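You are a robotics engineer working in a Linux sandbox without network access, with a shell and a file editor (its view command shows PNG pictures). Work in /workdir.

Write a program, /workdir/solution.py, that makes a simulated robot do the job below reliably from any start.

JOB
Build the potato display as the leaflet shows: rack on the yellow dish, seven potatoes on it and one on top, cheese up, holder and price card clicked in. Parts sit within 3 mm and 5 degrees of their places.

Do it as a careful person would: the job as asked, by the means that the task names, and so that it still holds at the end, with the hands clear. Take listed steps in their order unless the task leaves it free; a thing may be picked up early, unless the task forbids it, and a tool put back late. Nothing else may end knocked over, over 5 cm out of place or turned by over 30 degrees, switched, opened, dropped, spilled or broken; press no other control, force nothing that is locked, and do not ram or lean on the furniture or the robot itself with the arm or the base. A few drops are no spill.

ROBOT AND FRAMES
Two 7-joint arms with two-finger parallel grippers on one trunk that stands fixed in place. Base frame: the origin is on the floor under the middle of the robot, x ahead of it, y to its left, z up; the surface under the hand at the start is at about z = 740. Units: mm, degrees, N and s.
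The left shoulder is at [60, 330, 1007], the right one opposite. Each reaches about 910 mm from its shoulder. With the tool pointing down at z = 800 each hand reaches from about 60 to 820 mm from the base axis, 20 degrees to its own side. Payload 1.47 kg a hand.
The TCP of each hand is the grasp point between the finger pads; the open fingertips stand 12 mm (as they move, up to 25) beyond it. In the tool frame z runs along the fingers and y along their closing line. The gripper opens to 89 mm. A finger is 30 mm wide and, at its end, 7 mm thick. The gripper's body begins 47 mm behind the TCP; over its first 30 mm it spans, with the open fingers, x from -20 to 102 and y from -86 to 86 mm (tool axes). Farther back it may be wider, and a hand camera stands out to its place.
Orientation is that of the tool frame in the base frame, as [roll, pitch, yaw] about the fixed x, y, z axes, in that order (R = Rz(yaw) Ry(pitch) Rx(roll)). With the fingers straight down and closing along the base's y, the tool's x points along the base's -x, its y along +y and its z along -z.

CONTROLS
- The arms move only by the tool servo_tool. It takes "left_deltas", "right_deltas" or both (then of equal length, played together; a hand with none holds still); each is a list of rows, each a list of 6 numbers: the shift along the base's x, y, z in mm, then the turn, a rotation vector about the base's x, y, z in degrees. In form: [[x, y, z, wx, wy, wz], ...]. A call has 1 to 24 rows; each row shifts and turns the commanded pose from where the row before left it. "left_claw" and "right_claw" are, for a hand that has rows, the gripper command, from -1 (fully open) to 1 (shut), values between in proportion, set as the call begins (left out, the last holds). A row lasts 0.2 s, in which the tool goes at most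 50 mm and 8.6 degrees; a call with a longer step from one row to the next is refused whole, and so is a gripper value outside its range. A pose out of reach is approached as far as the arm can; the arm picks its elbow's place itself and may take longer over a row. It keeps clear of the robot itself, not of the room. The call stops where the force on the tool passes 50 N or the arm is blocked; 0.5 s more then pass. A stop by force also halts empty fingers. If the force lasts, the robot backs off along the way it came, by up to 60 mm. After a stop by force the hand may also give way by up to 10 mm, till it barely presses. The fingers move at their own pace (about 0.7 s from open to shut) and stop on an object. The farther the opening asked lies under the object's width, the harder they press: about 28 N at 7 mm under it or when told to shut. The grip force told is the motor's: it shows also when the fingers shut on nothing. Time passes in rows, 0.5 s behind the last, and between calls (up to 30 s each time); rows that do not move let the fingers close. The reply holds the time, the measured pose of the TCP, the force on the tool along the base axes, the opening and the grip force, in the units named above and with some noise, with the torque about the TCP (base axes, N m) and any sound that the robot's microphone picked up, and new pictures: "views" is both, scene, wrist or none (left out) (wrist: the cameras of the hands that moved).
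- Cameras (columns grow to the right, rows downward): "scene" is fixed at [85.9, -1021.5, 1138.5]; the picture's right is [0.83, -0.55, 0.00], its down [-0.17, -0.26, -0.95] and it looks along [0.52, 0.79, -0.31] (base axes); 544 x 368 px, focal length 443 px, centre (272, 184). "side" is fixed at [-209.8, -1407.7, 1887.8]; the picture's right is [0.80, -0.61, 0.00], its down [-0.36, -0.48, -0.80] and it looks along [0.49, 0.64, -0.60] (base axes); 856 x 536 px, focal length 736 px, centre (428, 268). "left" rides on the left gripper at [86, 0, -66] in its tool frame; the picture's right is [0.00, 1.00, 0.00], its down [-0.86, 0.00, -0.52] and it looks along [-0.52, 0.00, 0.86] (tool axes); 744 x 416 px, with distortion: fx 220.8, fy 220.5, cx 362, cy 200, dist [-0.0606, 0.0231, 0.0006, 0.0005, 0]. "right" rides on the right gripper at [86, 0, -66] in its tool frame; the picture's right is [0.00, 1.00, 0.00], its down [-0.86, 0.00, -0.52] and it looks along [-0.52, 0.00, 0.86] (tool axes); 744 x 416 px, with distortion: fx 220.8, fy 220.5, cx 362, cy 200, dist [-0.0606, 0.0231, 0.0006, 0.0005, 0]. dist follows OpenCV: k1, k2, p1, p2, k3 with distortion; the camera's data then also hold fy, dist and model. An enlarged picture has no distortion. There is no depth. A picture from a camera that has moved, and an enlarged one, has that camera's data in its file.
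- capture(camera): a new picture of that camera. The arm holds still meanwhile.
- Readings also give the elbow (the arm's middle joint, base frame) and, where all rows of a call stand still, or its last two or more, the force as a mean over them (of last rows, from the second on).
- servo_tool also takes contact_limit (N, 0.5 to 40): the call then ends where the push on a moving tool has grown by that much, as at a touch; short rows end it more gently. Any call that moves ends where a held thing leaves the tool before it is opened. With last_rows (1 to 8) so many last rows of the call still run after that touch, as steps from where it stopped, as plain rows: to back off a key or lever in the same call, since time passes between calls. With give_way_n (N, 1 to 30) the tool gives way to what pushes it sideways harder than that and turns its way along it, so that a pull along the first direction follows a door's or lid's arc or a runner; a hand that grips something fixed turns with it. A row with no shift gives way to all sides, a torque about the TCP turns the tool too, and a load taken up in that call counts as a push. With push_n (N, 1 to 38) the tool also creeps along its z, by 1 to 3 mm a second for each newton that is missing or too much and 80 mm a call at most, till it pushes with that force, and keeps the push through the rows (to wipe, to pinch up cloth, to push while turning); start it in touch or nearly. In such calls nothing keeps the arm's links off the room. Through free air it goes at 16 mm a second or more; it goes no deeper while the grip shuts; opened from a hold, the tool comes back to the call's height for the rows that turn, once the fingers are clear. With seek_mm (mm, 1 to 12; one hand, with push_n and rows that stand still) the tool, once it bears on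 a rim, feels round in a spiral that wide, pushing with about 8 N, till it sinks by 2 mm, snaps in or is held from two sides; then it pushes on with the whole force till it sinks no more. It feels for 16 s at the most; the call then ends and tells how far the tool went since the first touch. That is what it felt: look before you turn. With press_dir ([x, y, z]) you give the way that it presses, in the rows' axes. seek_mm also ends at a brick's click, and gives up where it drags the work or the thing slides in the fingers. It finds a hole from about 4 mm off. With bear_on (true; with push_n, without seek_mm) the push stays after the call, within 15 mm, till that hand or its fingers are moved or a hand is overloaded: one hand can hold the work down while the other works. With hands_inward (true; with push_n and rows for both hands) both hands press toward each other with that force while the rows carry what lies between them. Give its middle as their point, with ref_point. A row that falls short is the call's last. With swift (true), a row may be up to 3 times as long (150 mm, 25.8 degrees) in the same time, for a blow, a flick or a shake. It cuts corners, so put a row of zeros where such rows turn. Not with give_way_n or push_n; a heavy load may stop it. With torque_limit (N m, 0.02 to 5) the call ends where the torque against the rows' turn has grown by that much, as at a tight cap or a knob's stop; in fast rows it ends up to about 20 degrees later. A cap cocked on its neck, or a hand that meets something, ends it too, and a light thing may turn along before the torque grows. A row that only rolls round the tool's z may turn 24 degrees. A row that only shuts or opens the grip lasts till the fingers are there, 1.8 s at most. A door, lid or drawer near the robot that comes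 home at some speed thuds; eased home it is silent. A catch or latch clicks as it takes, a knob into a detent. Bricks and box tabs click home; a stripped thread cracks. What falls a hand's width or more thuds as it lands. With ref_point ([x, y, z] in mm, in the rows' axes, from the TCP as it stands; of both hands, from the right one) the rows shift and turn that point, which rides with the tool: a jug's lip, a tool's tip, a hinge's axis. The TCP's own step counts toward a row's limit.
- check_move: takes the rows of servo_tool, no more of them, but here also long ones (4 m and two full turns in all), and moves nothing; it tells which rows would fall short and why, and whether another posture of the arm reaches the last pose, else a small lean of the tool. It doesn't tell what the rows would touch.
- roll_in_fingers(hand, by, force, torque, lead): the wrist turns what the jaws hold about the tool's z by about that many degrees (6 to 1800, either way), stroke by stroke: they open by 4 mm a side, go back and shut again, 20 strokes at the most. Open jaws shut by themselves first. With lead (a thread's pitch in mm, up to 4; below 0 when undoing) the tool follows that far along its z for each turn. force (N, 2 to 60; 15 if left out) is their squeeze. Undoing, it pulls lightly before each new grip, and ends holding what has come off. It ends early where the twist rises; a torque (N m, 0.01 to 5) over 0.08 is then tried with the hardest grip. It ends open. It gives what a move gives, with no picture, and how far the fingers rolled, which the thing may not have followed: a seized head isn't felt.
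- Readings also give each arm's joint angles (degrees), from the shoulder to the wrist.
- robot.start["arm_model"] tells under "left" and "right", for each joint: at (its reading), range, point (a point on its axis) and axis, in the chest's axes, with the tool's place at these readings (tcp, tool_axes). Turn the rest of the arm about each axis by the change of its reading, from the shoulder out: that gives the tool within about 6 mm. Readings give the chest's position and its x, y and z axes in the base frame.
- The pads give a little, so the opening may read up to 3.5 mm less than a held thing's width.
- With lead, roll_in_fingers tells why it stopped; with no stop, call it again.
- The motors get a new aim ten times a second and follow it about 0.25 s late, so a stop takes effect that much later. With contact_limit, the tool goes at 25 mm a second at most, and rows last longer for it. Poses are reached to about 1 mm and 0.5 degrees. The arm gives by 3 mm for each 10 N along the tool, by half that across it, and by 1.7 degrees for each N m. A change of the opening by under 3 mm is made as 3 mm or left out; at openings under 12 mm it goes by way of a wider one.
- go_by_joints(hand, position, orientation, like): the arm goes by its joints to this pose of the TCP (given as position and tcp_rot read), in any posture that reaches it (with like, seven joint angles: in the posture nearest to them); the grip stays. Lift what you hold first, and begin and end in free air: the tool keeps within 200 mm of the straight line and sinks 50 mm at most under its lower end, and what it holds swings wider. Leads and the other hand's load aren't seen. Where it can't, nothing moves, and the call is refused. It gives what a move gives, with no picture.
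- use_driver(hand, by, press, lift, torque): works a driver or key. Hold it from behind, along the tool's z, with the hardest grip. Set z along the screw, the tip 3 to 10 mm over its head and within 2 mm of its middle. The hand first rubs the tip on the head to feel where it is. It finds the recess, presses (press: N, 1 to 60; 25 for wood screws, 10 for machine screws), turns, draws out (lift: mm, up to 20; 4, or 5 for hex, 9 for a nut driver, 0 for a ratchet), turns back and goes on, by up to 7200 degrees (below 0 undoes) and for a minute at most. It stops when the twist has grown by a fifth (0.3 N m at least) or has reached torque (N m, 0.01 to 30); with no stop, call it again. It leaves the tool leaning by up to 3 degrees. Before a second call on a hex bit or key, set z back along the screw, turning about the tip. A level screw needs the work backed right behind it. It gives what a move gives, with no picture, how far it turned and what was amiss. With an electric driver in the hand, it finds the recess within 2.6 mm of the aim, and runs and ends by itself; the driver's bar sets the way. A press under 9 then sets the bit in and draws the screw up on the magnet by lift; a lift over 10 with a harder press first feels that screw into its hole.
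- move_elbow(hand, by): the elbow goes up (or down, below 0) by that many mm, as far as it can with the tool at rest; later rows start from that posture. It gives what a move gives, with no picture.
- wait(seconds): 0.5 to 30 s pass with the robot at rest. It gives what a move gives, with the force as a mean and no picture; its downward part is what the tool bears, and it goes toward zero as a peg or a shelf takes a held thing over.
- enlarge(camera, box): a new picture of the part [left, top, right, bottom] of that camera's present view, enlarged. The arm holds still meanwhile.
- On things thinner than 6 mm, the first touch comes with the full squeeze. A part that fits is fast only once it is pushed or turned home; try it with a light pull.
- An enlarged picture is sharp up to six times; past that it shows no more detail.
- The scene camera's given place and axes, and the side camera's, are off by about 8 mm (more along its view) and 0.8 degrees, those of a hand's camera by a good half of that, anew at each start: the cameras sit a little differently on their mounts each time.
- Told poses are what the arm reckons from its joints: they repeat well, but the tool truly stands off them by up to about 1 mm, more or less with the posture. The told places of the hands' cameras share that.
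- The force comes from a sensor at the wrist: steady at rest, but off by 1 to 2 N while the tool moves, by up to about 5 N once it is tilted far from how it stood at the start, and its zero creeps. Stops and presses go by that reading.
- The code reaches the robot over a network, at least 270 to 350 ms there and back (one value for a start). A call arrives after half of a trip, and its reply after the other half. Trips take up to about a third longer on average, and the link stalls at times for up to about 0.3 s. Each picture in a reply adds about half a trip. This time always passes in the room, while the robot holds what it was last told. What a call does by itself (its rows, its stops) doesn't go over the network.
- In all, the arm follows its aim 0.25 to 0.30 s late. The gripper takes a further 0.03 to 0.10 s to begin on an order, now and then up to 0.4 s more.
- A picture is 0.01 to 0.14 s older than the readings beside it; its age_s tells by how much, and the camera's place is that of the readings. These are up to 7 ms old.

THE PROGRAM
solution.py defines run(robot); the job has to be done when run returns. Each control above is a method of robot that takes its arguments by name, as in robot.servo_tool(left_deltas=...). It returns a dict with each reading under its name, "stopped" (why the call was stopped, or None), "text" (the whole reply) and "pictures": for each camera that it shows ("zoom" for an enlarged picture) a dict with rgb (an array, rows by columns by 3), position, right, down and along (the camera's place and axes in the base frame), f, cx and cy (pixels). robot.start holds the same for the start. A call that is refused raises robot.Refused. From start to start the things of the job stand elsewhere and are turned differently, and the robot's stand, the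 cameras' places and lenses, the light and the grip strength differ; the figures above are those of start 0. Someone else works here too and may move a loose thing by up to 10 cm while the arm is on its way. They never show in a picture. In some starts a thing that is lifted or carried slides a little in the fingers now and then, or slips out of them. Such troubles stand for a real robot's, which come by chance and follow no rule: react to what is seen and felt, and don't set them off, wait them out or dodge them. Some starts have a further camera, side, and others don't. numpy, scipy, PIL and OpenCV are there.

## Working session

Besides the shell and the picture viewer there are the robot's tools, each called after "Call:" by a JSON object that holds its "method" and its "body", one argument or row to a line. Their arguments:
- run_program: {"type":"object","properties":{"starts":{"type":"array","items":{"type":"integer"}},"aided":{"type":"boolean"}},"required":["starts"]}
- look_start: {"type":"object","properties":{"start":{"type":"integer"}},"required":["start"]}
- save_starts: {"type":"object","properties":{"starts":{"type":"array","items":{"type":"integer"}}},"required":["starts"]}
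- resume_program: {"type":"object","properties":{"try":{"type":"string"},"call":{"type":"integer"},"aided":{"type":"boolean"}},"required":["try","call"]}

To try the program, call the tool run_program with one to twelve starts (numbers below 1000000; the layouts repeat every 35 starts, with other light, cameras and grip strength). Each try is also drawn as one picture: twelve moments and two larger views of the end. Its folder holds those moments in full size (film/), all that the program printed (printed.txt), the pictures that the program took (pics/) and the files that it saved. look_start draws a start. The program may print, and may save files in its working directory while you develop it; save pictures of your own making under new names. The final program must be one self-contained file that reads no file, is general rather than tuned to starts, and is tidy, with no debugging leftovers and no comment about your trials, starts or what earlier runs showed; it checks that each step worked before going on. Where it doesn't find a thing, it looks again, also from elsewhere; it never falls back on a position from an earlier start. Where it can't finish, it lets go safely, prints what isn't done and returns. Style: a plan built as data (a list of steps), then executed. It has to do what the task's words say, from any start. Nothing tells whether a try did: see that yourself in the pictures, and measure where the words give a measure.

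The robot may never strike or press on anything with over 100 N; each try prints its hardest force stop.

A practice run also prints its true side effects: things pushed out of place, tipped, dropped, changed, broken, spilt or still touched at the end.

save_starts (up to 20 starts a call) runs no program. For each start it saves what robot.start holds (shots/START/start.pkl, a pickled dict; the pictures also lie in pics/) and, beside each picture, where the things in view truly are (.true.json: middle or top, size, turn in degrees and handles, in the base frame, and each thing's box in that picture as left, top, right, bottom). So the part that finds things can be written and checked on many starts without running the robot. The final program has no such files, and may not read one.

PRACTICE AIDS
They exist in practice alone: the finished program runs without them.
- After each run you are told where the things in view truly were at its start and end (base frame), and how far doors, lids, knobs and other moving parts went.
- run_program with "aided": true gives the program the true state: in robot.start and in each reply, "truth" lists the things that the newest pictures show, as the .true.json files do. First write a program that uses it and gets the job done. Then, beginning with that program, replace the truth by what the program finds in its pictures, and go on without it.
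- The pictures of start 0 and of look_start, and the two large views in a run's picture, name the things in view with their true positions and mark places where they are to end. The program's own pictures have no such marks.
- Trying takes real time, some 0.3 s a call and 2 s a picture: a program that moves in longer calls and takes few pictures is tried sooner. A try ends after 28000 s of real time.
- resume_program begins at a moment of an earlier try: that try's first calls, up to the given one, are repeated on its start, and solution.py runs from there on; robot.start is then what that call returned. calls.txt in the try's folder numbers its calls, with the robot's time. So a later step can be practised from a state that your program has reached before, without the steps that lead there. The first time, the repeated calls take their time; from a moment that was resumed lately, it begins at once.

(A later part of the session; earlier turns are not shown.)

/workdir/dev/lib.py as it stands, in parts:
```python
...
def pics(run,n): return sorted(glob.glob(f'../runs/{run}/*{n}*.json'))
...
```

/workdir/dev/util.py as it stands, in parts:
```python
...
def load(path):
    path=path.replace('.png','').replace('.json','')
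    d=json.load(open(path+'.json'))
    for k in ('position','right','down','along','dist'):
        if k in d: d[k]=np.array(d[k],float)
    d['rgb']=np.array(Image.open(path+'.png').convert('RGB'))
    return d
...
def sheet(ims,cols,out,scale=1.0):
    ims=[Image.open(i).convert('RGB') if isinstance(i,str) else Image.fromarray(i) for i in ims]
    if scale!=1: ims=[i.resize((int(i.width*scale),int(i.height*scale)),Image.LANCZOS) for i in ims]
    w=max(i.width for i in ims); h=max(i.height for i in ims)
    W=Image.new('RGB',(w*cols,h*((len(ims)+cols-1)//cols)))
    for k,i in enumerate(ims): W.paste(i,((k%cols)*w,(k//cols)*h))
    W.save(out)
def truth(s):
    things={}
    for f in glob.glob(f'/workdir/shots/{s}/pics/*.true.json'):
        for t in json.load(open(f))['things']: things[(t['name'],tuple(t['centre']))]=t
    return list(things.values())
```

View /workdir/start0/pics/000_side.png

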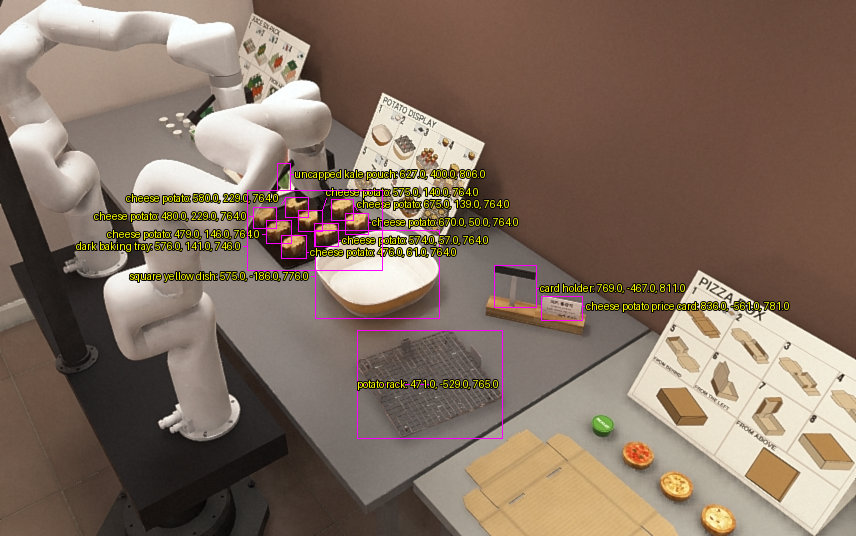

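```bash
cd /workdir/dev; cat util.py t3.py e6.py e7.py motion0.py; ls ../runs/010_start2; ls ..; ls ../shots
```

```text
import json, glob, pickle, os
import numpy as np, cv2
from PIL import Image
def load(path):
    path=path.replace('.png','').replace('.json','')
    d=json.load(open(path+'.json'))
    for k in ('position','right','down','along','dist'):
        if k in d: d[k]=np.array(d[k],float)
    d['rgb']=np.array(Image.open(path+'.png').convert('RGB'))
    return d
def Rcam(p):
    R=np.array([p['right'],p['down'],p['along']],float)
    u,s,vt=np.linalg.svd(R); return u@vt
def K(p): return np.array([[p['f'],0,p['cx']],[0,p.get('fy',p['f']),p['cy']],[0,0,1.]])
def proj(p,X):
    X=np.atleast_2d(np.asarray(X,float)); c=(X-p['position'])@Rcam(p).T
    x=c[:,0]/c[:,2]; y=c[:,1]/c[:,2]
    if p.get('dist') is not None:
        k1,k2,p1,p2,k3=p['dist']; r2=x*x+y*y; g=1+k1*r2+k2*r2*r2+k3*r2**3
        x,y=x*g+2*p1*x*y+p2*(r2+2*x*x), y*g+p1*(r2+2*y*y)+2*p2*x*y
    return np.c_[p['f']*x+p['cx'],p.get('fy',p['f'])*y+p['cy']]
def rays(p,uv):
    uv=np.atleast_2d(np.asarray(uv,float))
    d=p.get('dist')
    n=cv2.undistortPointsIter(uv.reshape(-1,1,2),K(p),None if d is None else np.array(d),None,None,(3,50,1e-9)).reshape(-1,2)
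    r=np.c_[n,np.ones(len(n))]@Rcam(p)
    return r/np.linalg.norm(r,axis=1,keepdims=True)
def back(p,uv,z):
    r=rays(p,uv); t=(z-p['position'][2])/r[:,2]
    return p['position']+r*t[:,None]
def tri(obs):
    A=np.zeros((3,3)); b=np.zeros(3)
    for p,uv in obs:
        r=rays(p,uv)[0]; M=np.eye(3)-np.outer(r,r); A+=M; b+=M@p['position']
    return np.linalg.solve(A,b)
def sheet(ims,cols,out,scale=1.0):
    ims=[Image.open(i).convert('RGB') if isinstance(i,str) else Image.fromarray(i) for i in ims]
    if scale!=1: ims=[i.resize((int(i.width*scale),int(i.height*scale)),Image.LANCZOS) for i in ims]
    w=max(i.width for i in ims); h=max(i.height for i in ims)
    W=Image.new('RGB',(w*cols,h*((len(ims)+cols-1)//cols)))
    for k,i in enumerate(ims): W.paste(i,((k%cols)*w,(k//cols)*h))
    W.save(out)
def truth(s):
    things={}
    for f in glob.glob(f'/workdir/shots/{s}/pics/*.true.json'):
        for t in json.load(open(f))['things']: things[(t['name'],tuple(t['centre']))]=t
    return list(things.values())
from lib import *
ims=[]
for s in (2,7,15):
    r=f'010_start{s}'; d=load(pics(r,'dish')[0])
    for n,h in (('lookout','left'),('survey','right')):
        p=load(pics(r,n)[0]); v=View(p,np.array(d['h_'+h]['mount']))
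        C=spot_potatoes(v,785); T=np.array([t['centre'][:2] for t in truth(s) if t['name']=='cheese potato'])
        dist=[norm(T-c[:2],axis=1).min() for c in C]; print(s,n,np.round(dist).astype(int).tolist())
        im=v.rgb.astype('u1')
        for u,w in v.project(np.array(C)): cv2.circle(im,(int(u),int(w)),6,(0,0,255),2)
        ims.append(im)
    p=load(pics(r,'lookout')[1]); v=View(p,np.array(d['h_left']['mount'])); c=max(T,key=lambda t:np.hypot(t[0]-450,t[1]-170))
    P,pts,seen=see_potato(v,any_way_round((*c,785)),30); print(show(P),c,len(pts))
    print([len(see_potato(lv(f)[1],any_way_round((*min(T,key=lambda t:np.hypot(t[0]-60,t[1]+330)),785)),30)[1]) for f in pics(r,'cal')])
sheet(ims,2,'../pics/a.png')
def pots(b,near,cam='right'):
    T=b.r.capture(camera=cam)['truth']
    for t in T:
        if t['name']=='cheese potato' and np.hypot(*(np.array(t['centre'][:2])-near[:2]))<30: print('   P',t['centre'],t['yaw'],t['tilt'],t['foot_top_z'])
def run(robot):
    b=B(robot); h='right'
    b.upd(robot.wait(seconds=0.5))
    b.move('left',[350,380,1050],DOWN)
    X=np.array([476,61,778.]); k=0
    b.move(h,[450,0,950],tool(90),claw=-1)
    for psi,tilt,dist in [(90,31,170),(90,0,170),(135,10,170),(170,10,170),(45,10,170),(0,10,170),(-45,10,170),(-90,10,170),(-135,10,170),(-135,31,170),(0,31,170),(0,31,250),(90,31,250)]:
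        b.look(h,X,dist,tool(psi,tilt,psi))
        b.upd(robot.wait(seconds=0.5))
        p=b.cap(h,'w%d'%k); b.zoom_at(h,p,X,42,'z%d'%k); k+=1
    for X,Y in [((476,61),(577,-186,815)),((479,146),(577,-186,853))]:
        g=np.array([X[0],X[1],780.])
        b.move(h,g+[0,0,120],tool(0),claw=-0.7,say=True)
        b.move(h,g,tool(0),step=20,say=True)
        b.cap(h,'a%d'%k);k+=1
        for c in (-0.35,-0.25,-0.15,-0.05,0.1): b.claw(h,c,2)
        pots(b,g)
        b.move(h,g+[0,0,150],tool(0),step=20,say=True); pots(b,g)
        p=b.cap(h,'a%d'%k);k+=1;  b.zoom_at(h,p,b.pose(h)[0],35,'a%d'%k);k+=1
        g=np.array(Y)+[0,0,36]
        b.move(h,[g[0],g[1],930],tool(87),say=True); pots(b,g)
        b.move(h,g+[0,0,10],tool(87),say=True)
        b.move(h,g-[0,0,10],tool(87),step=2,contact_limit=2,say=True); pots(b,g)
        b.claw(h,-0.45); pots(b,g)
        b.move(h,[g[0],g[1],960],tool(87),say=True); pots(b,g)
        b.cap(h,'a%d'%k);k+=1
    b.upd(robot.wait(seconds=10)); pots(b,g)
    b.move('left',[520,-20,870],tool(160,55,-40),say=True)
    p=b.cap('left','x'); b.zoom_at('left',p,[577,-186,850],60,'s0')
def run(robot):
    R=Hand(robot,'right'); L=Hand(robot,'left')
    T=robot.start['truth']; g=lambda n:[t for t in T if t['name']==n]
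    L.go([330,330,1080],tool(0,20))
    R.look_from([480,-350,1200],tool(0,31)); R.cap('survey')
    print('leaflet',short(R.find('leaflet')),'block',short(R.find('slotted block')))
    k=R.find('potato rack'); d=R.find('square yellow dish')
    R.zoom(at(k['centre'],760),220,'rack_far')
    R.look_at(at(d['centre'],811)+[-20,0,0],290,tool(0,31)); R.cap('dish_w'); d=R.find('square yellow dish'); R.zoom(at(d['centre'],811),160,'dish_z')
    for it in range(3):
        R.look_at(at(k['centre'],760)+[-20,0,0],300,tool(0,31)); R.cap('rack_w'); k2=R.find('potato rack')
        if np.allclose(k2['centre'],k['centre'],atol=3): break
        print('MOVED rack',short(k),short(k2)); k=k2
    R.zoom(at(k['centre'],760),175,'rack_z')
    for it in range(3):
        side=90 if abs(wrap(k['yaw']+90+45))<160 else -90
        tab=at(k['centre'],786)+117*heading(k['yaw']); G=tool(k['yaw']+side)
        R.go(at(tab,940),G,width=30); R.go(at(tab,840)); R.cap('rack_hover'); k2=R.find('potato rack')
        if np.allclose(k2['centre'],k['centre'],atol=3): break
        print('MOVED rack',short(k),short(k2)); k=k2; R.go(at(tab,940))
    R.go(tab,step=15); R.grip(0); R.cap('rack_grip'); print('rack gripped',short(k),short(R.find('potato rack')))
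    R.go(at(tab,936),step=20); R.cap('rack_up'); print('rack up',short(R.find('potato rack'))); R.say('up')
    d=R.find('square yellow dish') or d
    yaw=-90+wrap(d['yaw'],90)
    for f in (0.33,0.67,1):
        y=k['yaw']+wrap(yaw-k['yaw'])*f; c=np.array(k['centre'])*(1-f)+np.array(d['centre'])*f
        R.go(at(c+117*heading(y),936),tool(y+side),step=30)
    tab=at(d['centre'],841)+117*heading(yaw)
    R.go(tab+up(25)); R.cap('rack_over'); print('rack over',short(R.find('potato rack')),short(R.find('square yellow dish')),short(d))
    R.go(tab-up(5),step=5,contact_limit=2); R.cap('rack_down'); R.say('down'); R.grip(30); R.go(at(tab,950))
    R.look_at(at(d['centre'],811)+[-20,0,0],290,tool(0,31)); R.zoom(at(d['centre'],811),160,'rack_on'); k=R.find('potato rack'); print('rack on',short(k))
    P=sorted(g('cheese potato'),key=lambda t:np.hypot(t['centre'][0]-60,t['centre'][1]+330))
    places=[(47.4,69),(-47.4,69),(76,0),(0,0)]
    for i,(t,pl) in enumerate(zip(P,places)):
        if stretch('right',at(t['centre'],900),tool(0))>630: break
        for it in range(3):
            R.go(at(t['centre'],900),tool(wrap(t['yaw'],180)),width=76); R.zoom(at(t['centre'],780),50,'pot%d_a'%i); t2=R.find('cheese potato',np.array(t['centre']))
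            if np.allclose(t2['centre'],t['centre'],atol=3): break
            print('MOVED potato',short(t),short(t2)); t=t2
        R.go(at(t['centre'],780),step=25); R.grip(40); R.go(at(t['centre'],890),step=25)
        q=at(k['centre'],851)+turn('z',k['yaw'])@[pl[0],pl[1],0]
        R.go(at(q,890),tool(wrap(t['yaw'],180)+wrap(k['yaw']-t['yaw'])),step=30); R.go(q+up(20))
        R.zoom(R.p,36,'pot%d_b'%i); R.cap('pot%d_c'%i); print('potato in hand',short(R.find('cheese potato',q)),q.round(),R.read('width'))
        R.go(q-up(8),step=4,contact_limit=2); R.grip(62); R.go(at(q,920)); R.zoom(at(q,850),50,'pot%d_d'%i)
        print('potato placed',short(R.find('cheese potato',q)))
import numpy as np, cv2, json
from scipy.spatial.transform import Rotation
from PIL import Image
SHOULDER={'right':np.array([60.,-330,1007]),'left':np.array([60.,330,1007])}
CAM_AT=np.array([86.,0,-66]); CAM_ALONG=np.array([-0.5185,0,0.855])
def turn(axis,deg): return Rotation.from_euler(axis,deg,degrees=True).as_matrix()
def wrap(a,period=360): return (a+period/2)%period-period/2
def heading(deg): return turn('z',deg)[:,0]
def up(h): return np.array([0.,0.,h])
def at(p,z): return np.array([p[0],p[1],z],float)
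def tool(psi,tilt=0): return turn('z',psi)@turn('y',-tilt)@np.diag([1.,-1,-1])
def psi_of(R): return np.degrees(np.arctan2(R[0,1],-R[1,1]))
def stretch(h,p,R):
    z=R[:,2]; c=p-247*z-SHOULDER[h]; a=c@z
    return np.hypot(a,np.linalg.norm(c-a*z)-76)
class Hand:
    def __init__(s,robot,name):
        s.robot=robot; s.name=name; s.reply=robot.start; s.sync(); s.psi=180 if name=='right' else -180
    def read(s,k): return s.reply[s.name+'_'+k]
    @property
    def p(s): return np.array(s.read('position'),float)
    @property
    def R(s): return Rotation.from_euler('xyz',s.read('tcp_rot'),degrees=True).as_matrix()
    def sync(s): s.aim=(s.p,s.R)
    def notes(s): return [l for l in s.reply['text'].split('\n') if 'joints allow' not in l and not l.startswith(('left_','right_','chest','clock'))]
    def say(s,t): print(t,s.name,s.reply['clock'],s.read('position'),'F',s.read('contact_force'),'w',s.read('width'),s.read('gripper_force'),np.round(s.read('joint angles')).astype(int).tolist(),s.notes())
    def send(s,rows,width=None,**kw):
        if width is not None: kw[s.name+'_claw']=float(np.clip(1-2*width/88.7,-1,1))
        s.reply=s.robot.servo_tool(**{s.name+'_deltas':rows},**kw)
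    def go(s,p,R=None,step=40,spin=7,width=None,**kw):
        p0,R0=s.aim; R=R0 if R is None else R; p=np.array(p,float)
        d=p-SHOULDER[s.name]; mid=np.degrees(np.arctan2(d[1],d[0]))+(-25 if s.name=='right' else 25)
        a=s.psi+wrap(psi_of(R0)-s.psi); b=mid+wrap(psi_of(R)-mid)
        if abs(wrap(b-a))<25: b=a+wrap(b-a)
        L0=turn('z',-a)@R0; w=Rotation.from_matrix(turn('z',-b)@R@L0.T).as_rotvec()
        n=int(max(1,np.ceil(np.linalg.norm(p-p0)/step),np.ceil(np.hypot(b-a,np.degrees(np.linalg.norm(w)))/spin)))
        Rs=[turn('z',a+(b-a)*k/n)@Rotation.from_rotvec(w*k/n).as_matrix()@L0 for k in range(n+1)]
        rows=[[*map(float,(p-p0)/n),*map(float,Rotation.from_matrix(Rs[k+1]@Rs[k].T).as_rotvec(degrees=True))] for k in range(n)]
        for k in range(0,n,24):
            s.send(rows[k:k+24],width,**kw)
            if s.reply['stopped'] or 'out of reach' in s.reply['text']:
                s.sync(); s.psi=a+(b-a)*min(n,k+12)/n
                if 'as much as was asked' not in s.reply['text']: s.say('STOP')
                return False
            if s.notes(): s.say('NOTE')
        s.aim=(p,R); s.psi=b
        e=np.linalg.norm(s.p-p)
        if e>2.5: s.say('ERR %.1f'%e)
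        return True
    def grip(s,width): s.send([[0]*6]*2,width)
    def look_from(s,eye,R,**kw): return s.go(np.array(eye)-R@CAM_AT,R,**kw)
    def look_at(s,X,dist,R,**kw): return s.look_from(np.array(X)-dist*R@CAM_ALONG,R,**kw)
    def keep(s,r,key,name):
        p=r['pictures'][key]; s.truth=r.get('truth')
        if name:
            Image.fromarray(p['rgb']).save(name+'.png')
            d={k:(v.tolist() if hasattr(v,'tolist') else v) for k,v in p.items() if k!='rgb'}
            d['tcp']=s.read('position'); d['rot']=s.read('tcp_rot'); d['width']=s.read('width'); d['truth']=r.get('truth')
            json.dump(d,open(name+'.json','w'))
        return p
    def cap(s,name=None): return s.keep(s.robot.capture(camera=s.name),s.name,name)
    def zoom(s,X,half,name=None):
        R=s.R; eye=s.p+R@CAM_AT; al=R@CAM_ALONG; ri=R[:,1]; q=np.array([ri,np.cross(al,ri),al])@(np.array(X)-eye)
        u=362+220.8*q[0]/q[2]; v=200+220.8*q[1]/q[2]; h=220.8*half/q[2]
        return s.keep(s.robot.enlarge(camera=s.name,box=[int(max(0,u-h)),int(max(0,v-h)),int(min(744,u+h)),int(min(416,v+h))]),'zoom',name)
    def find(s,name,near=None):
        T=[t for t in s.truth if t['name']==name]
        if near is not None: T.sort(key=lambda t:np.hypot(*(np.array(t['centre'][:2])-near[:2])))
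        return T[0] if T else None
def short(t): return None if t is None else (t['centre'],t['yaw'],t['tilt'])
001_survey_rw.json
001_survey_rw.png
002_lookout_lw.json
002_lookout_lw.png
003_lookout_lz.json
003_lookout_lz.png
004_calL_lz.json
004_calL_lz.png
005_calL_lz.json
005_calL_lz.png
006_calL_lz.json
006_calL_lz.png
007_calL_lz.json
007_calL_lz.png
008_calL_lz.json
008_calL_lz.png
009_calL_lz.json
009_calL_lz.png
010_calR_rz.json
010_calR_rz.png
011_calR_rz.json
011_calR_rz.png
012_calR_rz.json
012_calR_rz.png
013_calR_rz.json
013_calR_rz.png
014_calR_rz.json
014_calR_rz.png
015_calR_rz.json
015_calR_rz.png
016_dish_rz.json
016_dish_rz.png
017_dish_rz.json
017_dish_rz.png
018_rack_rz.json
018_rack_rz.png
019_rack_rz.json
019_rack_rz.png
020_block_rw.json
020_block_rw.png
021_block_rz.json
021_block_rz.png
022_block_rz.json
022_block_rz.png
calls.txt
film
film.png
pics
printed.txt
solution.py
dev
pics
runs
shots
solution.py
start0
0
1
10
11
12
13
14
15
16
17
18
19
2
3
4
5
6
7
8
9
```

```bash
cd /workdir/dev; python3 -c "
from lib import *
ims=[]
for s in (2,7,15):
    for n in ('021','022'):
        ims.append(glob.glob(f'../runs/010_start{s}/{n}*.png')[0])
print([Image.open(i).size for i in ims])
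sheet(ims,2,'../pics/a.png',0.9)
Image.open('leaf_rect.png').convert('RGB').resize((1100,int(1100*Image.open('leaf_rect.png').height/Image.open('leaf_rect.png').width))).save('../pics/b.png')
for s in (2,7,15):
    p=load(pics(f'010_start{s}','021')[0])
    for t in p['truth']:
        if t['name'] in ('card holder','cheese potato price card','slotted block'): print(s,t)
"
```

```text
[(744, 417), (744, 417), (744, 417), (744, 417), (744, 417), (744, 417)]
2 {'name': 'card holder', 'centre': [857.0, -487.0, 811.0], 'size': [97.0, 9.0, 131.0], 'yaw': -102.0, 'tilt': 1, 'foot_top_z': [746.0, 877.0]}
2 {'name': 'cheese potato price card', 'centre': [834.0, -600.0, 781.0], 'size': [90.0, 2.0, 70.0], 'yaw': -102.0, 'tilt': 0, 'foot_top_z': [746.0, 816.0]}
2 {'name': 'slotted block', 'centre': [846.0, -544.0, 754.0], 'size': [230.0, 44.0, 28.0], 'yaw': -102.0, 'tilt': 0, 'foot_top_z': [740.0, 768.0]}
7 {'name': 'card holder', 'centre': [901.0, -319.0, 811.0], 'size': [97.0, 9.0, 131.0], 'yaw': -123.0, 'tilt': 1, 'foot_top_z': [746.0, 877.0]}
7 {'name': 'cheese potato price card', 'centre': [840.0, -416.0, 781.0], 'size': [90.0, 2.0, 70.0], 'yaw': -123.0, 'tilt': 0, 'foot_top_z': [746.0, 816.0]}
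7 {'name': 'slotted block', 'centre': [871.0, -368.0, 754.0], 'size': [230.0, 44.0, 28.0], 'yaw': -123.0, 'tilt': 0, 'foot_top_z': [740.0, 768.0]}
15 {'name': 'card holder', 'centre': [923.0, -389.0, 811.0], 'size': [97.0, 9.0, 131.0], 'yaw': -116.0, 'tilt': 1, 'foot_top_z': [746.0, 877.0]}
15 {'name': 'cheese potato price card', 'centre': [874.0, -493.0, 781.0], 'size': [90.0, 2.0, 70.0], 'yaw': -116.0, 'tilt': 0, 'foot_top_z': [746.0, 816.0]}
15 {'name': 'slotted block', 'centre': [899.0, -442.0, 754.0], 'size': [230.0, 44.0, 28.0], 'yaw': -116.0, 'tilt': 0, 'foot_top_z': [740.0, 768.0]}
```

View /workdir/pics/a.png

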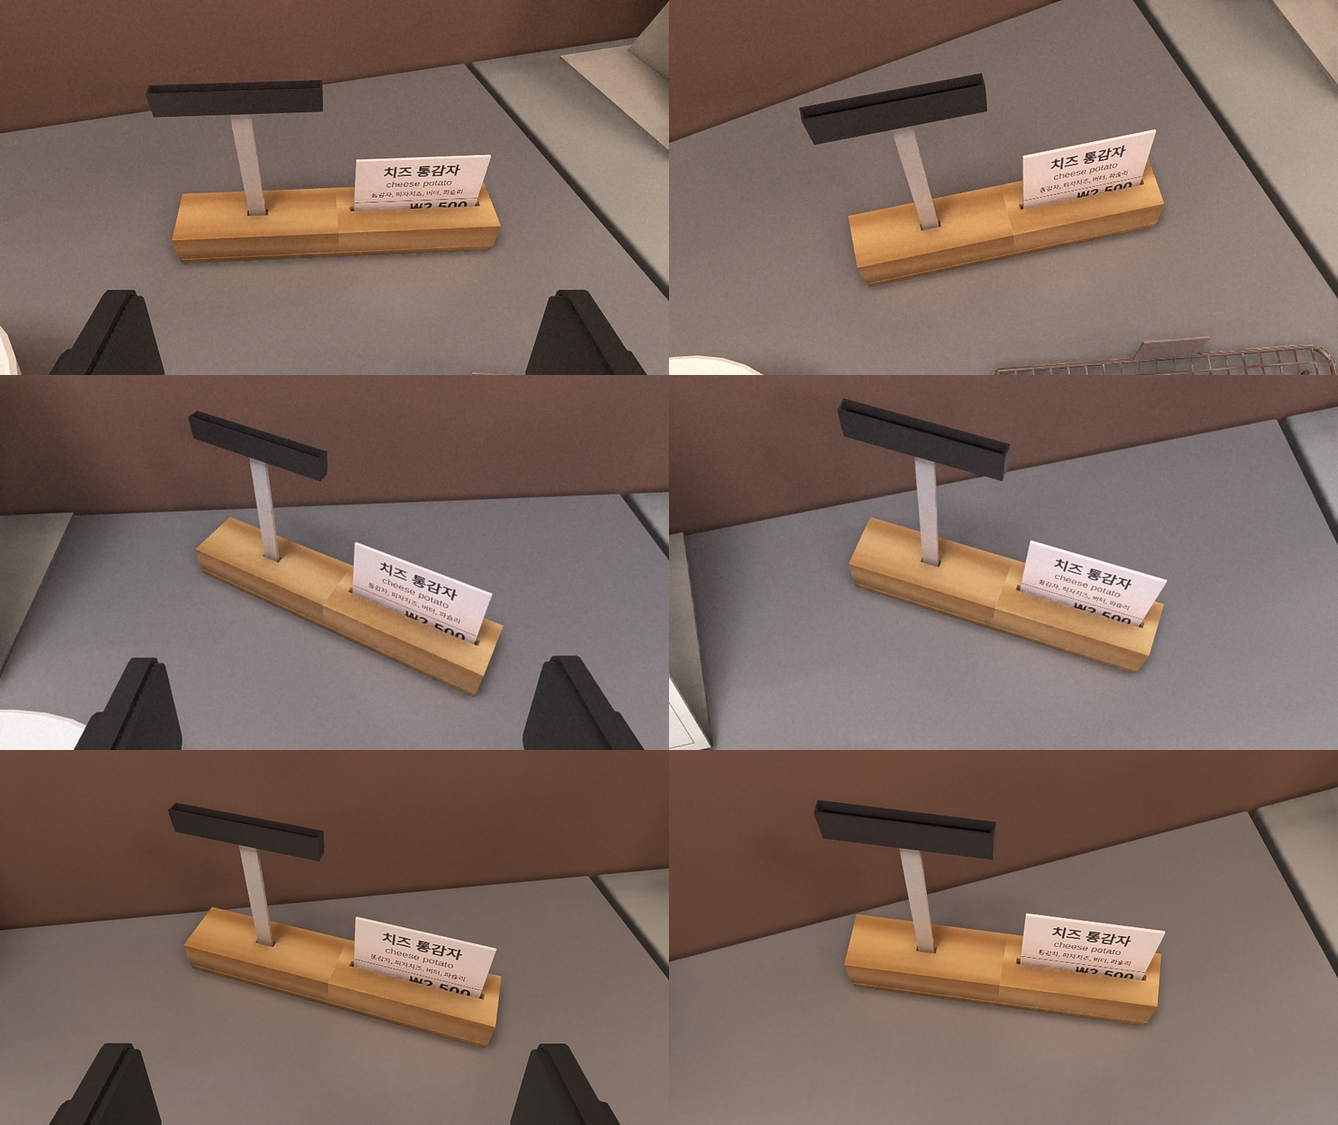

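View /workdir/pics/b.png

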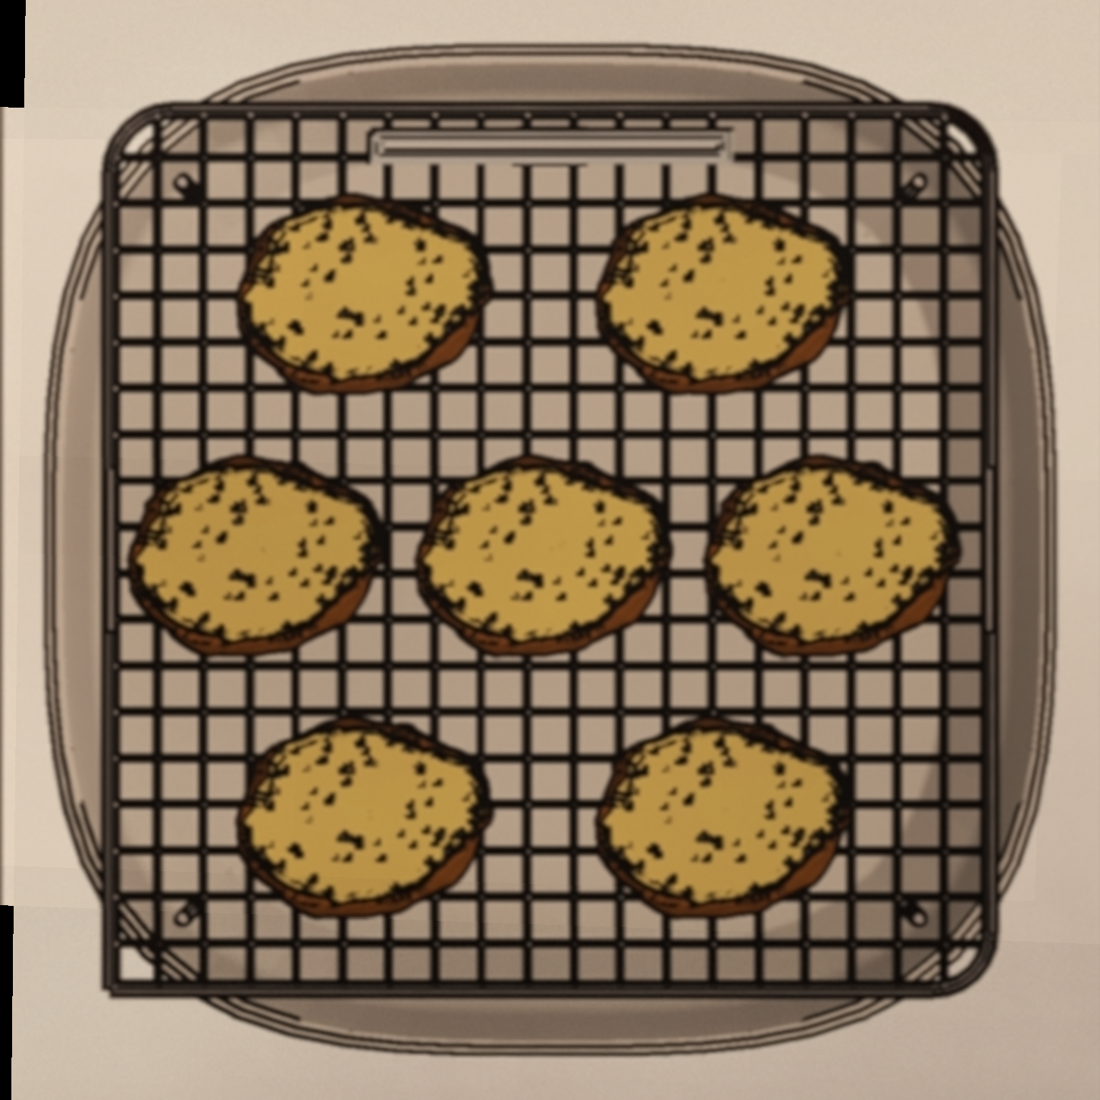

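```bash
cd /workdir/dev; cat e4.py e5.py; echo; cat ../runs/007_start0/printed.txt | cut -c1-260 | tail -50; ls ../runs/007_start0 ../runs/006_start0; cat reach.py kin.py
```

```text
def run(robot):
    b=B(robot); h='right'
    b.upd(robot.wait(seconds=0.5))
    p,R=b.pose(h)
    b.move(h,p+[0,0,90],R)
    n=-3; N=Rz(n)@[1,0,0]; R=tool(n,45,n)
    s=np.array([683.9,-191.6,0])
    b.move(h,s-8.1*N+[0,0,86+850],R,step=25,say=True)
    b.move(h,s-8.1*N+[0,0,86+850],R,say=True)
    tr(b,('card holder',),'right'); b.cap(h,'a0')
    b.move('left',[560,0,930],tool(160,25,-60),say=True)
    p=b.cap('left','a1'); b.zoom_at('left',p,s+[0,0,850],40,'a2')
    for k in range(16):
        p,_=b.pose(h)
        r=b.move(h,p+[0,0,-2.5],R,step=1.3); b.say(h,'down')
        if k in (3,5,15): b.zoom_at('left',b.cap('left','x'),s+[0,0,850],40,'a%d'%(k if k<9 else 4)); tr(b,('card holder','potato rack','square yellow dish'),'left')
        if r[h+'_contact_force'][2]>25: break
    tr(b,('card holder','potato rack','square yellow dish'),'left')
def run(robot):
    b=B(robot); h='right'
    b.upd(robot.wait(seconds=0.5))
    b.claw(h,0.3)
    p,R=b.pose(h)
    b.move(h,p-60*R[:,2],R)
    tr(b,('card holder','potato rack'),'left')
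    # block by its width
    yaw=-53; c=np.array([781.,-528,754]); U=Rz(yaw)@[1,0,0]
    g=c-70*U+[0,0,10]
    R=tool(yaw+180,20,yaw)
    b.move(h,[620,-400,950],tool(60))
    b.move(h,g+[0,0,100],R,claw=-0.7,say=True)
    b.move(h,g,R,step=20,say=True)
    b.claw(h,1); b.cap(h,'a0')
    b.move(h,g+[0,0,10],R,step=5,say=True); tr(b,('slotted block',),'side')
    yaw=-90; c=np.array([640.,-520,754]); U=Rz(yaw)@[1,0,0]; g=c-70*U+[0,0,10]
    R=tool(yaw+180,20,yaw)
    b.move(h,g+[0,0,10],R,step=20,say=True)
    b.move(h,g,R,step=5,say=True)
    b.claw(h,-0.7)
    b.move(h,g+[0,0,120],R,say=True)
    T=tr(b,('slotted block','cheese potato price card'),'side')
    k=[t for t in T if 'price' in t['name']][0]; yaw=k['yaw']
    R=tool(yaw+180,25,yaw+180); g=np.array(k['centre'])+[0,0,38]
    b.move(h,g+[0,0,70],R,claw=0.5,say=True)
    b.move(h,g,R,step=15,say=True); b.cap(h,'a1')
    b.claw(h,1); b.cap(h,'a2')
    b.move(h,g+[0,0,50],R,step=10,say=True)
    b.move(h,[640,-500,1070],R,say=True)
    R=tool(87,25,87); g=np.array([684,-189,946+73+8.])
    b.move(h,g+[0,0,30],R,say=True)
    b.move(h,g,R,step=10,say=True)
    b.move('left',[520,-20,990],tool(160,35,-40),say=True)
    tr(b,('card holder','cheese potato price card'),'left')
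    p=b.cap('left','a3'); b.zoom_at('left',p,[684,-189,960],60,'a4'); b.cap(h,'a5')
    for k in range(16):
        p,_=b.pose(h)
        r=b.move(h,[g[0],g[1],p[2]-2.5],R,step=1.3); b.say(h,'down')
        if r[h+'_contact_force'][2]>25 or 'snap' in r['text']: break
    tr(b,('card holder','potato rack','square yellow dish','cheese potato price card'),'left')
    p=b.cap('left','x'); b.zoom_at('left',p,[684,-189,960],60,'a6')
    b.claw(h,0.3); b.move(h,b.pose(h)[0]-50*R[:,2],R)
    tr(b,('card holder','potato rack','square yellow dish','cheese potato price card'),'left')
    b.cap('scene','a7')

claw 0.30 right [675.9, -188.8, 901.1] [-179.9, -44.8, -2.9] F [-0.4, 0.5, 0.4] T [-0.05, -0.01, -0.05] w 30.8 0.2 []
move right [ 633.7 -186.8  943.7] -> [ 633.2 -187.1  938.8] err 4.9 0.1 F [-0.1, 0.3, 0.4] T [-0.03, 0.01, -0.04] w 30.8 0.0 [88.4, 31.1, -68.2, 126.3, 64.9, 4.2, -26.8] []
   T potato rack [577.0, -184.0, 820.0] -93.0 0 [795.0, 845.0]
   T card holder [684.0, -190.0, 881.0] -93.0 1 [815.0, 946.0]
move right [ 738.9 -472.1  864. ] -> [ 739.5 -471.4  864.9] err 1.3 0.3 F [-0.3, 0.2, 0.9] T [-0.01, -0.05, 0.01] w 75.7 0.0 [21.5, 48.3, -42.1, 81.5, 22.0, 46.1, -146.5] []
move right [ 738.9 -472.1  764. ] -> [ 738.5 -472.9  763.7] err 0.9 0.2 F [-0.3, 0.1, 0.6] T [0.02, -0.04, 0.01] w 75.7 0.2 [19.2, 57.2, -37.4, 83.3, 26.1, 35.2, -146.8] []
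claw 1.00 right [739.2, -473.6, 767.7] [180.0, 20.4, 126.9] F [-2.2, -1.1, 5.6] T [0.06, 0.09, 0.02] w 44.0 27.0 []
move right [ 738.9 -472.1  774. ] -> [ 737.9 -470.8  768.7] err 5.5 0.3 F [-0.4, 1.0, -1.2] T [-0.08, -0.02, -0.04] w 44.0 27.9 [20.1, 57.0, -38.6, 83.1, 27.3, 36.6, -147.4] []
   T slotted block [780.0, -526.0, 755.0] -53.0 0 [740.0, 769.0]
move right [ 640. -450.  774.] -> [ 640.2 -450.7  775.5] err 1.7 0.2 F [0.0, -0.2, -1.8] T [0.17, 0.01, 0.0] w 44.0 27.7 [37.8, 53.4, -52.8, 99.5, 28.7, 45.1, -111.2] []
move right [ 640. -450.  764.] -> [ 641.1 -450.7  767.7] err 3.9 0.3 F [-1.3, -0.2, 4.3] T [0.15, 0.09, -0.02] w 44.0 27.3 [37.5, 54.0, -52.0, 99.7, 28.9, 43.8, -111.4] []
claw -0.70 right [640.6, -450.9, 767.7] [179.8, 20.1, 90.3] F [-0.4, -0.1, 0.5] T [0.05, -0.06, 0.02] w 75.7 0.1 []
move right [ 640. -450.  884.] -> [ 639.6 -448.5  880.5] err 3.8 0.1 F [-0.5, -0.3, 0.4] T [0.04, -0.07, 0.02] w 75.7 0.0 [42.4, 44.1, -60.6, 97.4, 21.5, 55.8, -110.3] []
   T cheese potato price card [642.0, -577.0, 781.0] -90.0 0 [746.0, 816.0]
   T slotted block [641.0, -520.0, 754.0] -90.0 0 [740.0, 768.0]
move right [ 642. -577.  889.] -> [ 641.4 -577.9  888.8] err 1.1 0.3 F [-0.7, -0.5, 0.4] T [0.03, -0.08, -0.04] w 21.9 0.0 [-13.1, 54.0, -36.2, 56.7, 47.2, 94.5, -134.7] []
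move right [ 642. -577.  819.] -> [ 642.4 -575.6  818.5] err 1.5 0.4 F [-0.5, -0.3, 0.1] T [0.02, -0.07, -0.03] w 21.9 0.1 [-11.7, 58.7, -36.3, 60.5, 49.9, 88.5, -138.1] []
claw 1.00 right [642.1, -576.1, 818.5] [-179.6, -25.1, 89.8] F [-0.6, -0.2, 0.2] T [0.02, -0.05, 0.03] w 2.0 24.1 []
move right [ 642. -577.  869.] -> [ 642.  -577.2  868.6] err 0.4 0.4 F [-0.3, -0.3, -0.1] T [0.03, -0.04, -0.01] w 2.0 23.9 [-13.0, 55.6, -36.1, 57.2, 47.7, 93.3, -135.8] []
move right [ 640 -500 1070] -> [ 639.7 -500.2 1069.5] err 0.6 0.5 F [0.0, -0.6, -0.1] T [0.07, 0.0, 0.0] w 2.0 24.3 [-12.1, 44.7, -35.5, 41.2, 46.3, 112.0, -118.5] []
move right [ 684. -189. 1057.] -> [ 684.7 -187.5 1058. ] err 1.9 0.5 F [-0.1, -0.3, 0.0] T [0.05, -0.02, 0.0] w 2.0 23.8 [24.7, 35.0, -35.4, 62.6, 44.7, 89.3, -94.0] []
move right [ 684. -189. 1027.] -> [ 683.8 -189.3 1026.5] err 0.6 0.1 F [-0.5, -0.2, 0.5] T [0.0, -0.07, -0.03] w 2.0 24.5 [26.2, 34.5, -35.1, 68.3, 44.1, 84.9, -96.2] []
move left [520 -20 990] -> [520.3 -20.5 989.7] err 0.7 0.3 F [0.1, 0.0, 0.2] T [0.02, 0.02, 0.02] w 88.7 0.1 [1.7, 1.3, 35.6, 127.0, 3.5, 17.1, -165.9] []
   T card holder [684.0, -190.0, 881.0] -93.0 1 [815.0, 946.0]
   T cheese potato price card [684.0, -191.0, 989.0] -93.0 0 [954.0, 1024.0]
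down right [684.1, -190.0, 1024.3] [180.0, -24.9, 87.0] F [-0.3, -0.3, 0.4] T [0.01, -0.04, -0.02] w 2.0 24.4 []
down right [683.8, -188.3, 1022.1] [180.0, -24.9, 87.0] F [-0.4, -0.4, 0.2] T [0.03, -0.06, -0.02] w 2.0 24.3 []
down right [684.6, -189.0, 1019.4] [180.0, -24.9, 87.0] F [-0.3, -0.3, 0.4] T [0.01, -0.05, -0.02] w 2.0 24.2 []
down right [683.9, -188.5, 1016.8] [180.0, -24.9, 87.0] F [-0.5, -0.2, 0.4] T [0.0, -0.06, -0.03] w 2.0 24.6 []
down right [683.5, -189.2, 1014.8] [180.0, -24.9, 87.0] F [-0.6, -0.3, 0.5] T [-0.01, -0.08, -0.03] w 2.0 24.8 []
down right [683.7, -189.3, 1012.1] [180.0, -24.9, 87.1] F [-0.4, -0.1, 0.4] T [-0.01, -0.05, -0.02] w 2.0 24.4 []
down right [684.8, -189.1, 1009.7] [-179.8, -25.6, 87.0] F [-0.6, -0.1, 0.3] T [-0.01, -0.05, -0.03] w 2.0 24.5 []
down right [684.0, -188.7, 1008.1] [180.0, -25.0, 87.1] F [-0.3, -0.3, 1.9] T [0.05, -0.05, -0.02] w 2.0 24.0 []
down right [683.5, -189.2, 1006.8] [179.9, -25.1, 87.1] F [-0.4, 0.0, 4.0] T [0.12, -0.08, -0.04] w 2.0 24.0 ['heard: snap']
   T square yellow dish [575.0, -186.0, 776.0] -93.0 0 [740.0, 811.0]
   T potato rack [577.0, -185.0, 820.0] -93.0 0 [795.0, 845.0]
   T card holder [684.0, -190.0, 881.0] -93.0 0 [815.0, 946.0]
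   T cheese potato price card [684.0, -190.0, 969.0] -93.0 0 [934.0, 1004.0]
claw 0.30 right [683.7, -189.2, 1005.0] [-179.8, -24.7, 87.0] F [-0.3, -0.2, 0.4] T [0.01, -0.04, -0.02] w 30.8 0.0 []
   T square yellow dish [575.0, -186.0, 776.0] -93.0 0 [740.0, 811.0]
   T potato rack [577.0, -185.0, 820.0] -93.0 0 [795.0, 845.0]
   T card holder [684.0, -190.0, 881.0] -93.0 0 [815.0, 946.0]
   T cheese potato price card [684.0, -190.0, 969.0] -93.0 0 [934.0, 1005.0]
../runs/006_start0:
a0.json
a0.png
a1.json
a1.png
a2.json
a2.png
a3.json
a3.png
a4.json
a4.png
a5.json
a5.png
calls.txt
film
film.png
pics
printed.txt
solution.py
x.json
x.png

../runs/007_start0:
a0.json
a0.png
a1.json
a1.png
a2.json
a2.png
a3.json
a3.png
a4.json
a4.png
a5.json
a5.png
a6.json
a6.png
a7.json
a7.png
calls.txt
film
film.png
pics
printed.txt
solution.py
x.json
x.png
from util import *
from kin import *
SH={'right':np.array([60,-330,1007.]),'left':np.array([60,330,1007.])}
def stretch(h,p,R):
    z=R[:,2]; c=np.array(p)-247*z-SH[h]; a=c@z; r=np.linalg.norm(c-a*z)
    return np.hypot(a,r-76)
for s in range(20):
    T=truth(s); g=lambda n:[t for t in T if t['name']==n][0]
    d=g('square yellow dish'); hd=g('card holder'); cd=g('cheese potato price card')
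    res=(d['yaw']+90+45)%90-45; D=np.array(d['centre']); so=D+Rz(res)@[107,0,0]
    out=f"{s:2d} dish {D[:2]} {res:4.0f} card_ins "+' '.join('%d'%stretch('right',[so[0],so[1],1020],tool(res+90,t,res+90)) for t in (0,20,35,50,65,80))
    out+=' | hold_ins '+' '.join('%d'%stretch('right',[so[0]-8,so[1],935],tool(res,t,res)) for t in (30,))
    p=D+Rz(res)@[69,47,0]
    out+=' | pot %d'%stretch('right',[p[0],p[1],870],tool(0))
    n=hd['yaw']+90; H=np.array(hd['centre'])
    out+=' | hold_get '+' '.join('%d'%stretch('right',[H[0]-7,H[1],830],tool(n,t,n)) for t in (30,45,60))
    C=np.array(cd['centre'])
    out+=' | card_get '+' '.join('%d'%stretch('right',[C[0],C[1],818],tool(n+90,t,n+90)) for t in (-45,0,20,35))
    print(out)
import numpy as np, pickle
from scipy.spatial.transform import Rotation as Rot
from scipy.optimize import least_squares
def Rz(a): return Rot.from_euler('z',a,degrees=True).as_matrix()
def tool(psi,tilt=0,az=0):
    ax=np.array([-np.sin(np.radians(az)),np.cos(np.radians(az)),0])
    return Rot.from_rotvec(-tilt*ax,degrees=True).as_matrix()@Rz(psi)@np.diag([1.,-1,-1])
class Arm:
    def __init__(s,start,h):
        m=start['arm_model'][h]; s.at=np.array(m['at']); s.rng=np.array(m['range']); s.pt=np.array(m['point'])+start['chest position']; s.ax=np.array(m['axis']); s.ax/=np.linalg.norm(s.ax,axis=1)[:,None]
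        s.tcp=np.array(m['tcp'])+start['chest position']; s.R=np.array(m['tool_axes']).T
    def fk(s,q):
        R=np.eye(3); t=np.zeros(3); P=[];A=[]
        for i in range(7):
            P.append(R@s.pt[i]+t); A.append(R@s.ax[i])
            Q=Rot.from_rotvec(s.ax[i]*(q[i]-s.at[i]),degrees=True).as_matrix()
            t=t+R@(s.pt[i]-Q@s.pt[i]); R=R@Q
        return R@s.tcp+t,R@s.R,np.array(P),np.array(A)
```

```bash
cd /workdir/dev; python3 -c "
from lib import *
for s in range(20):
    T=truth(s); g=lambda n:[t for t in T if t['name']==n]
    f=lambda n:[(round(t['centre'][0]),round(t['centre'][1]),t['yaw']) for t in g(n)][:1]
    print(s,'dish',f('square yellow dish'),'rack',f('potato rack'),'holder',f('card holder'),'card',f('cheese potato price card'),'tray',f('dark baking tray'))
print(set(t['name'] for s in range(20) for t in truth(s)))
"
```

```text
0 dish [(575, -186, -93.0)] rack [(471, -529, -11.0)] holder [(769, -467, -55.0)] card [(836, -561, -55.0)] tray [(576, 141, -92.0)]
1 dish [(597, -164, -87.0)] rack [(484, -495, 53.0)] holder [(818, -361, -66.0)] card [(866, -465, -66.0)] tray [(625, 152, -89.0)]
2 dish [(684, -232, -93.0)] rack [(586, -555, 159.0)] holder [(857, -487, -102.0)] card [(834, -600, -102.0)] tray [(620, 73, -91.0)]
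3 dish [(627, -176, -91.0)] rack [(606, -517, -112.0)] holder [(873, -411, -104.0)] card [(847, -523, -104.0)] tray [(580, 141, -90.0)]
4 dish [(589, -199, -87.0)] rack [(463, -528, -51.0)] holder [(832, -350, -89.0)] card [(836, -465, -89.0)] tray [(596, 148, -84.0)]
5 dish [(607, -158, -85.0)] rack [(537, -483, 26.0)] holder [(802, -420, -65.0)] card [(850, -524, -65.0)] tray [(553, 162, -96.0)]
6 dish [(555, -167, 70.0)] rack [(568, -481, -91.0)] holder [(861, -382, -85.0)] card [(872, -497, -85.0)] tray [(620, 167, -88.0)]
7 dish [(626, -149, -88.0)] rack [(486, -444, -175.0)] holder [(901, -319, -123.0)] card [(840, -416, -123.0)] tray [(613, 181, -89.0)]
8 dish [(598, -212, -90.0)] rack [(537, -542, -104.0)] holder [(792, -497, -98.0)] card [(776, -611, -98.0)] tray [(530, 103, -84.0)]
9 dish [(635, -116, -91.0)] rack [(498, -452, -87.0)] holder [(745, -421, -68.0)] card [(789, -527, -68.0)] tray [(613, 204, -86.0)]
10 dish [(636, -175, -92.0)] rack [(581, -522, 87.0)] holder [(850, -399, -109.0)] card [(814, -509, -109.0)] tray [(574, 155, -96.0)]
11 dish [(579, -114, -85.0)] rack [(507, -452, -56.0)] holder [(823, -383, -63.0)] card [(876, -485, -63.0)] tray [(603, 205, -89.0)]
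12 dish [(469, -177, 8.0)] rack [(445, -517, -108.0)] holder [(751, -326, -78.0)] card [(776, -438, -78.0)] tray [(615, 144, -89.0)]
13 dish [(631, -143, 88.0)] rack [(519, -437, -3.0)] holder [(796, -363, -95.0)] card [(788, -478, -95.0)] tray [(609, 162, -87.0)]
14 dish [(618, -187, -6.0)] rack [(594, -505, -80.0)] holder [(874, -386, -68.0)] card [(918, -492, -68.0)] tray [(582, 149, -90.0)]
15 dish [(623, -203, -88.0)] rack [(504, -522, -160.0)] holder [(923, -389, -116.0)] card [(874, -493, -116.0)] tray [(613, 134, -88.0)]
16 dish [(529, -212, 167.0)] rack [(512, -542, -73.0)] holder [(821, -385, -68.0)] card [(865, -492, -68.0)] tray [(542, 139, -98.0)]
17 dish [(595, -209, 4.0)] rack [(480, -515, -164.0)] holder [(834, -303, -54.0)] card [(903, -395, -54.0)] tray [(613, 163, -95.0)]
18 dish [(597, -293, 177.0)] rack [(592, -632, 46.0)] holder [(839, -455, -104.0)] card [(813, -567, -104.0)] tray [(550, 10, -91.0)]
19 dish [(608, -155, -92.0)] rack [(486, -489, -80.0)] holder [(719, -402, -89.0)] card [(722, -516, -89.0)] tray [(546, 171, -88.0)]
{'uncapped kale pouch', 'cheese potato price card', 'dark baking tray', 'potato rack', 'card holder', 'cheese potato', 'uncapped carrot pouch', 'square yellow dish'}
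```

```bash
cd /workdir/dev; python3 -c "
from lib import *
for s in range(0,20,2):
    T=truth(s); P={}
    for t in T:
        if t['name']=='cheese potato': P[tuple(t['centre'][:2])]=t['yaw']
    print(s,[(int(k[0]),int(k[1]),int(v)) for k,v in sorted(P.items())])
"; grep -h -A1 "STOP\|MOVED" ../runs/009_start*/printed.txt | grep -v "^--" | cut -c1-250 | head -40
```

```text
0 [(476, 61, -179), (479, 146, 174), (480, 229, -1), (574, 57, 178), (575, 140, -6), (580, 229, -177), (670, 50, 2), (675, 139, 176)]
2 [(521, -10, -178), (522, 159, 0), (523, 76, 175), (619, 71, -5), (620, -11, 179), (622, 161, -176), (716, -16, 3), (719, 73, 177)]
4 [(488, 221, 7), (500, 139, -178), (509, 53, -171), (587, 235, -169), (595, 146, 2), (606, 64, -174), (694, 160, -176), (702, 71, 10)]
6 [(517, 248, 3), (523, 165, 178), (526, 79, -175), (617, 255, -173), (619, 166, -2), (624, 83, -178), (719, 173, -180), (720, 84, 6)]
8 [(422, 176, 7), (434, 94, -178), (443, 9, -171), (521, 191, -169), (529, 102, 2), (541, 20, -174), (628, 116, -176), (636, 27, 10)]
10 [(468, 82, 177), (478, 167, 170), (485, 250, -5), (565, 71, 174), (572, 153, -10), (584, 242, 179), (661, 57, -2), (672, 146, 172)]
12 [(514, 226, 2), (518, 144, 177), (520, 58, -176), (614, 142, -3), (614, 232, -174), (618, 60, -179), (714, 58, 5), (714, 148, 179)]
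14 [(484, 66, -177), (484, 235, 1), (485, 152, 176), (581, 148, -4), (583, 65, 180), (584, 237, -175), (679, 61, 4), (681, 150, 178)]
16 [(434, 68, 175), (446, 153, 168), (455, 236, -7), (532, 55, 172), (540, 138, -12), (554, 226, 177), (627, 39, -4), (640, 128, 170)]
18 [(452, -73, -178), (452, 96, 0), (453, 13, 175), (549, 8, -5), (550, -74, 179), (552, 98, -176), (646, -79, 3), (649, 10, 177)]
STOP right 65.4 [520.2, -10.4, 845.5] F [0.3, -0.2, -0.5] w 39.6 0.0 [19, 26, 18, 104, -10, 52, 39] ['stopped in row 4 (right hand): the held thing left the tool; the commanded pose is now the measured one']
potato in hand ([716.0, -16.0, 764.0], 3.0, 0) [ 751. -282.  851.] 39.6
STOP right 99.7 [754.8, -187.2, 907.7] F [0.6, 0.3, 0.0] w 62.0 0.1 [8, 68, 20, 22, -18, 91, -72] ['right hand out of reach, approached as far as the arm can: row 2 (row 2: the arm is stretched; short by 12.0 mm and 0.0 degrees)']
potato placed ([757.0, -185.0, 835.0], -93.0, 0)
STOP right 113.7 [456.8, 172.5, 869.0] F [0.2, -0.1, -0.1] w 40.0 0.1 [60, 40, -11, 78, 8, 64, 57] ['stopped in row 5 (right hand): the held thing left the tool; the commanded pose is now the measured one']
potato in hand ([678.0, -198.0, 835.0], -80.0, 0) [ 613. -233.  851.] 40.0
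STOP right 33.8 [566.0, -598.3, 879.8] F [-0.1, -0.2, 0.2] w 0.0 22.8 [-14, 25, -17, 99, 8, 57, -32] ['stopped in row 6 (right hand): the held thing left the tool; the commanded pose is now the measured one']
rack up ([570.0, -487.0, 765.0], -91.0, 0)
```

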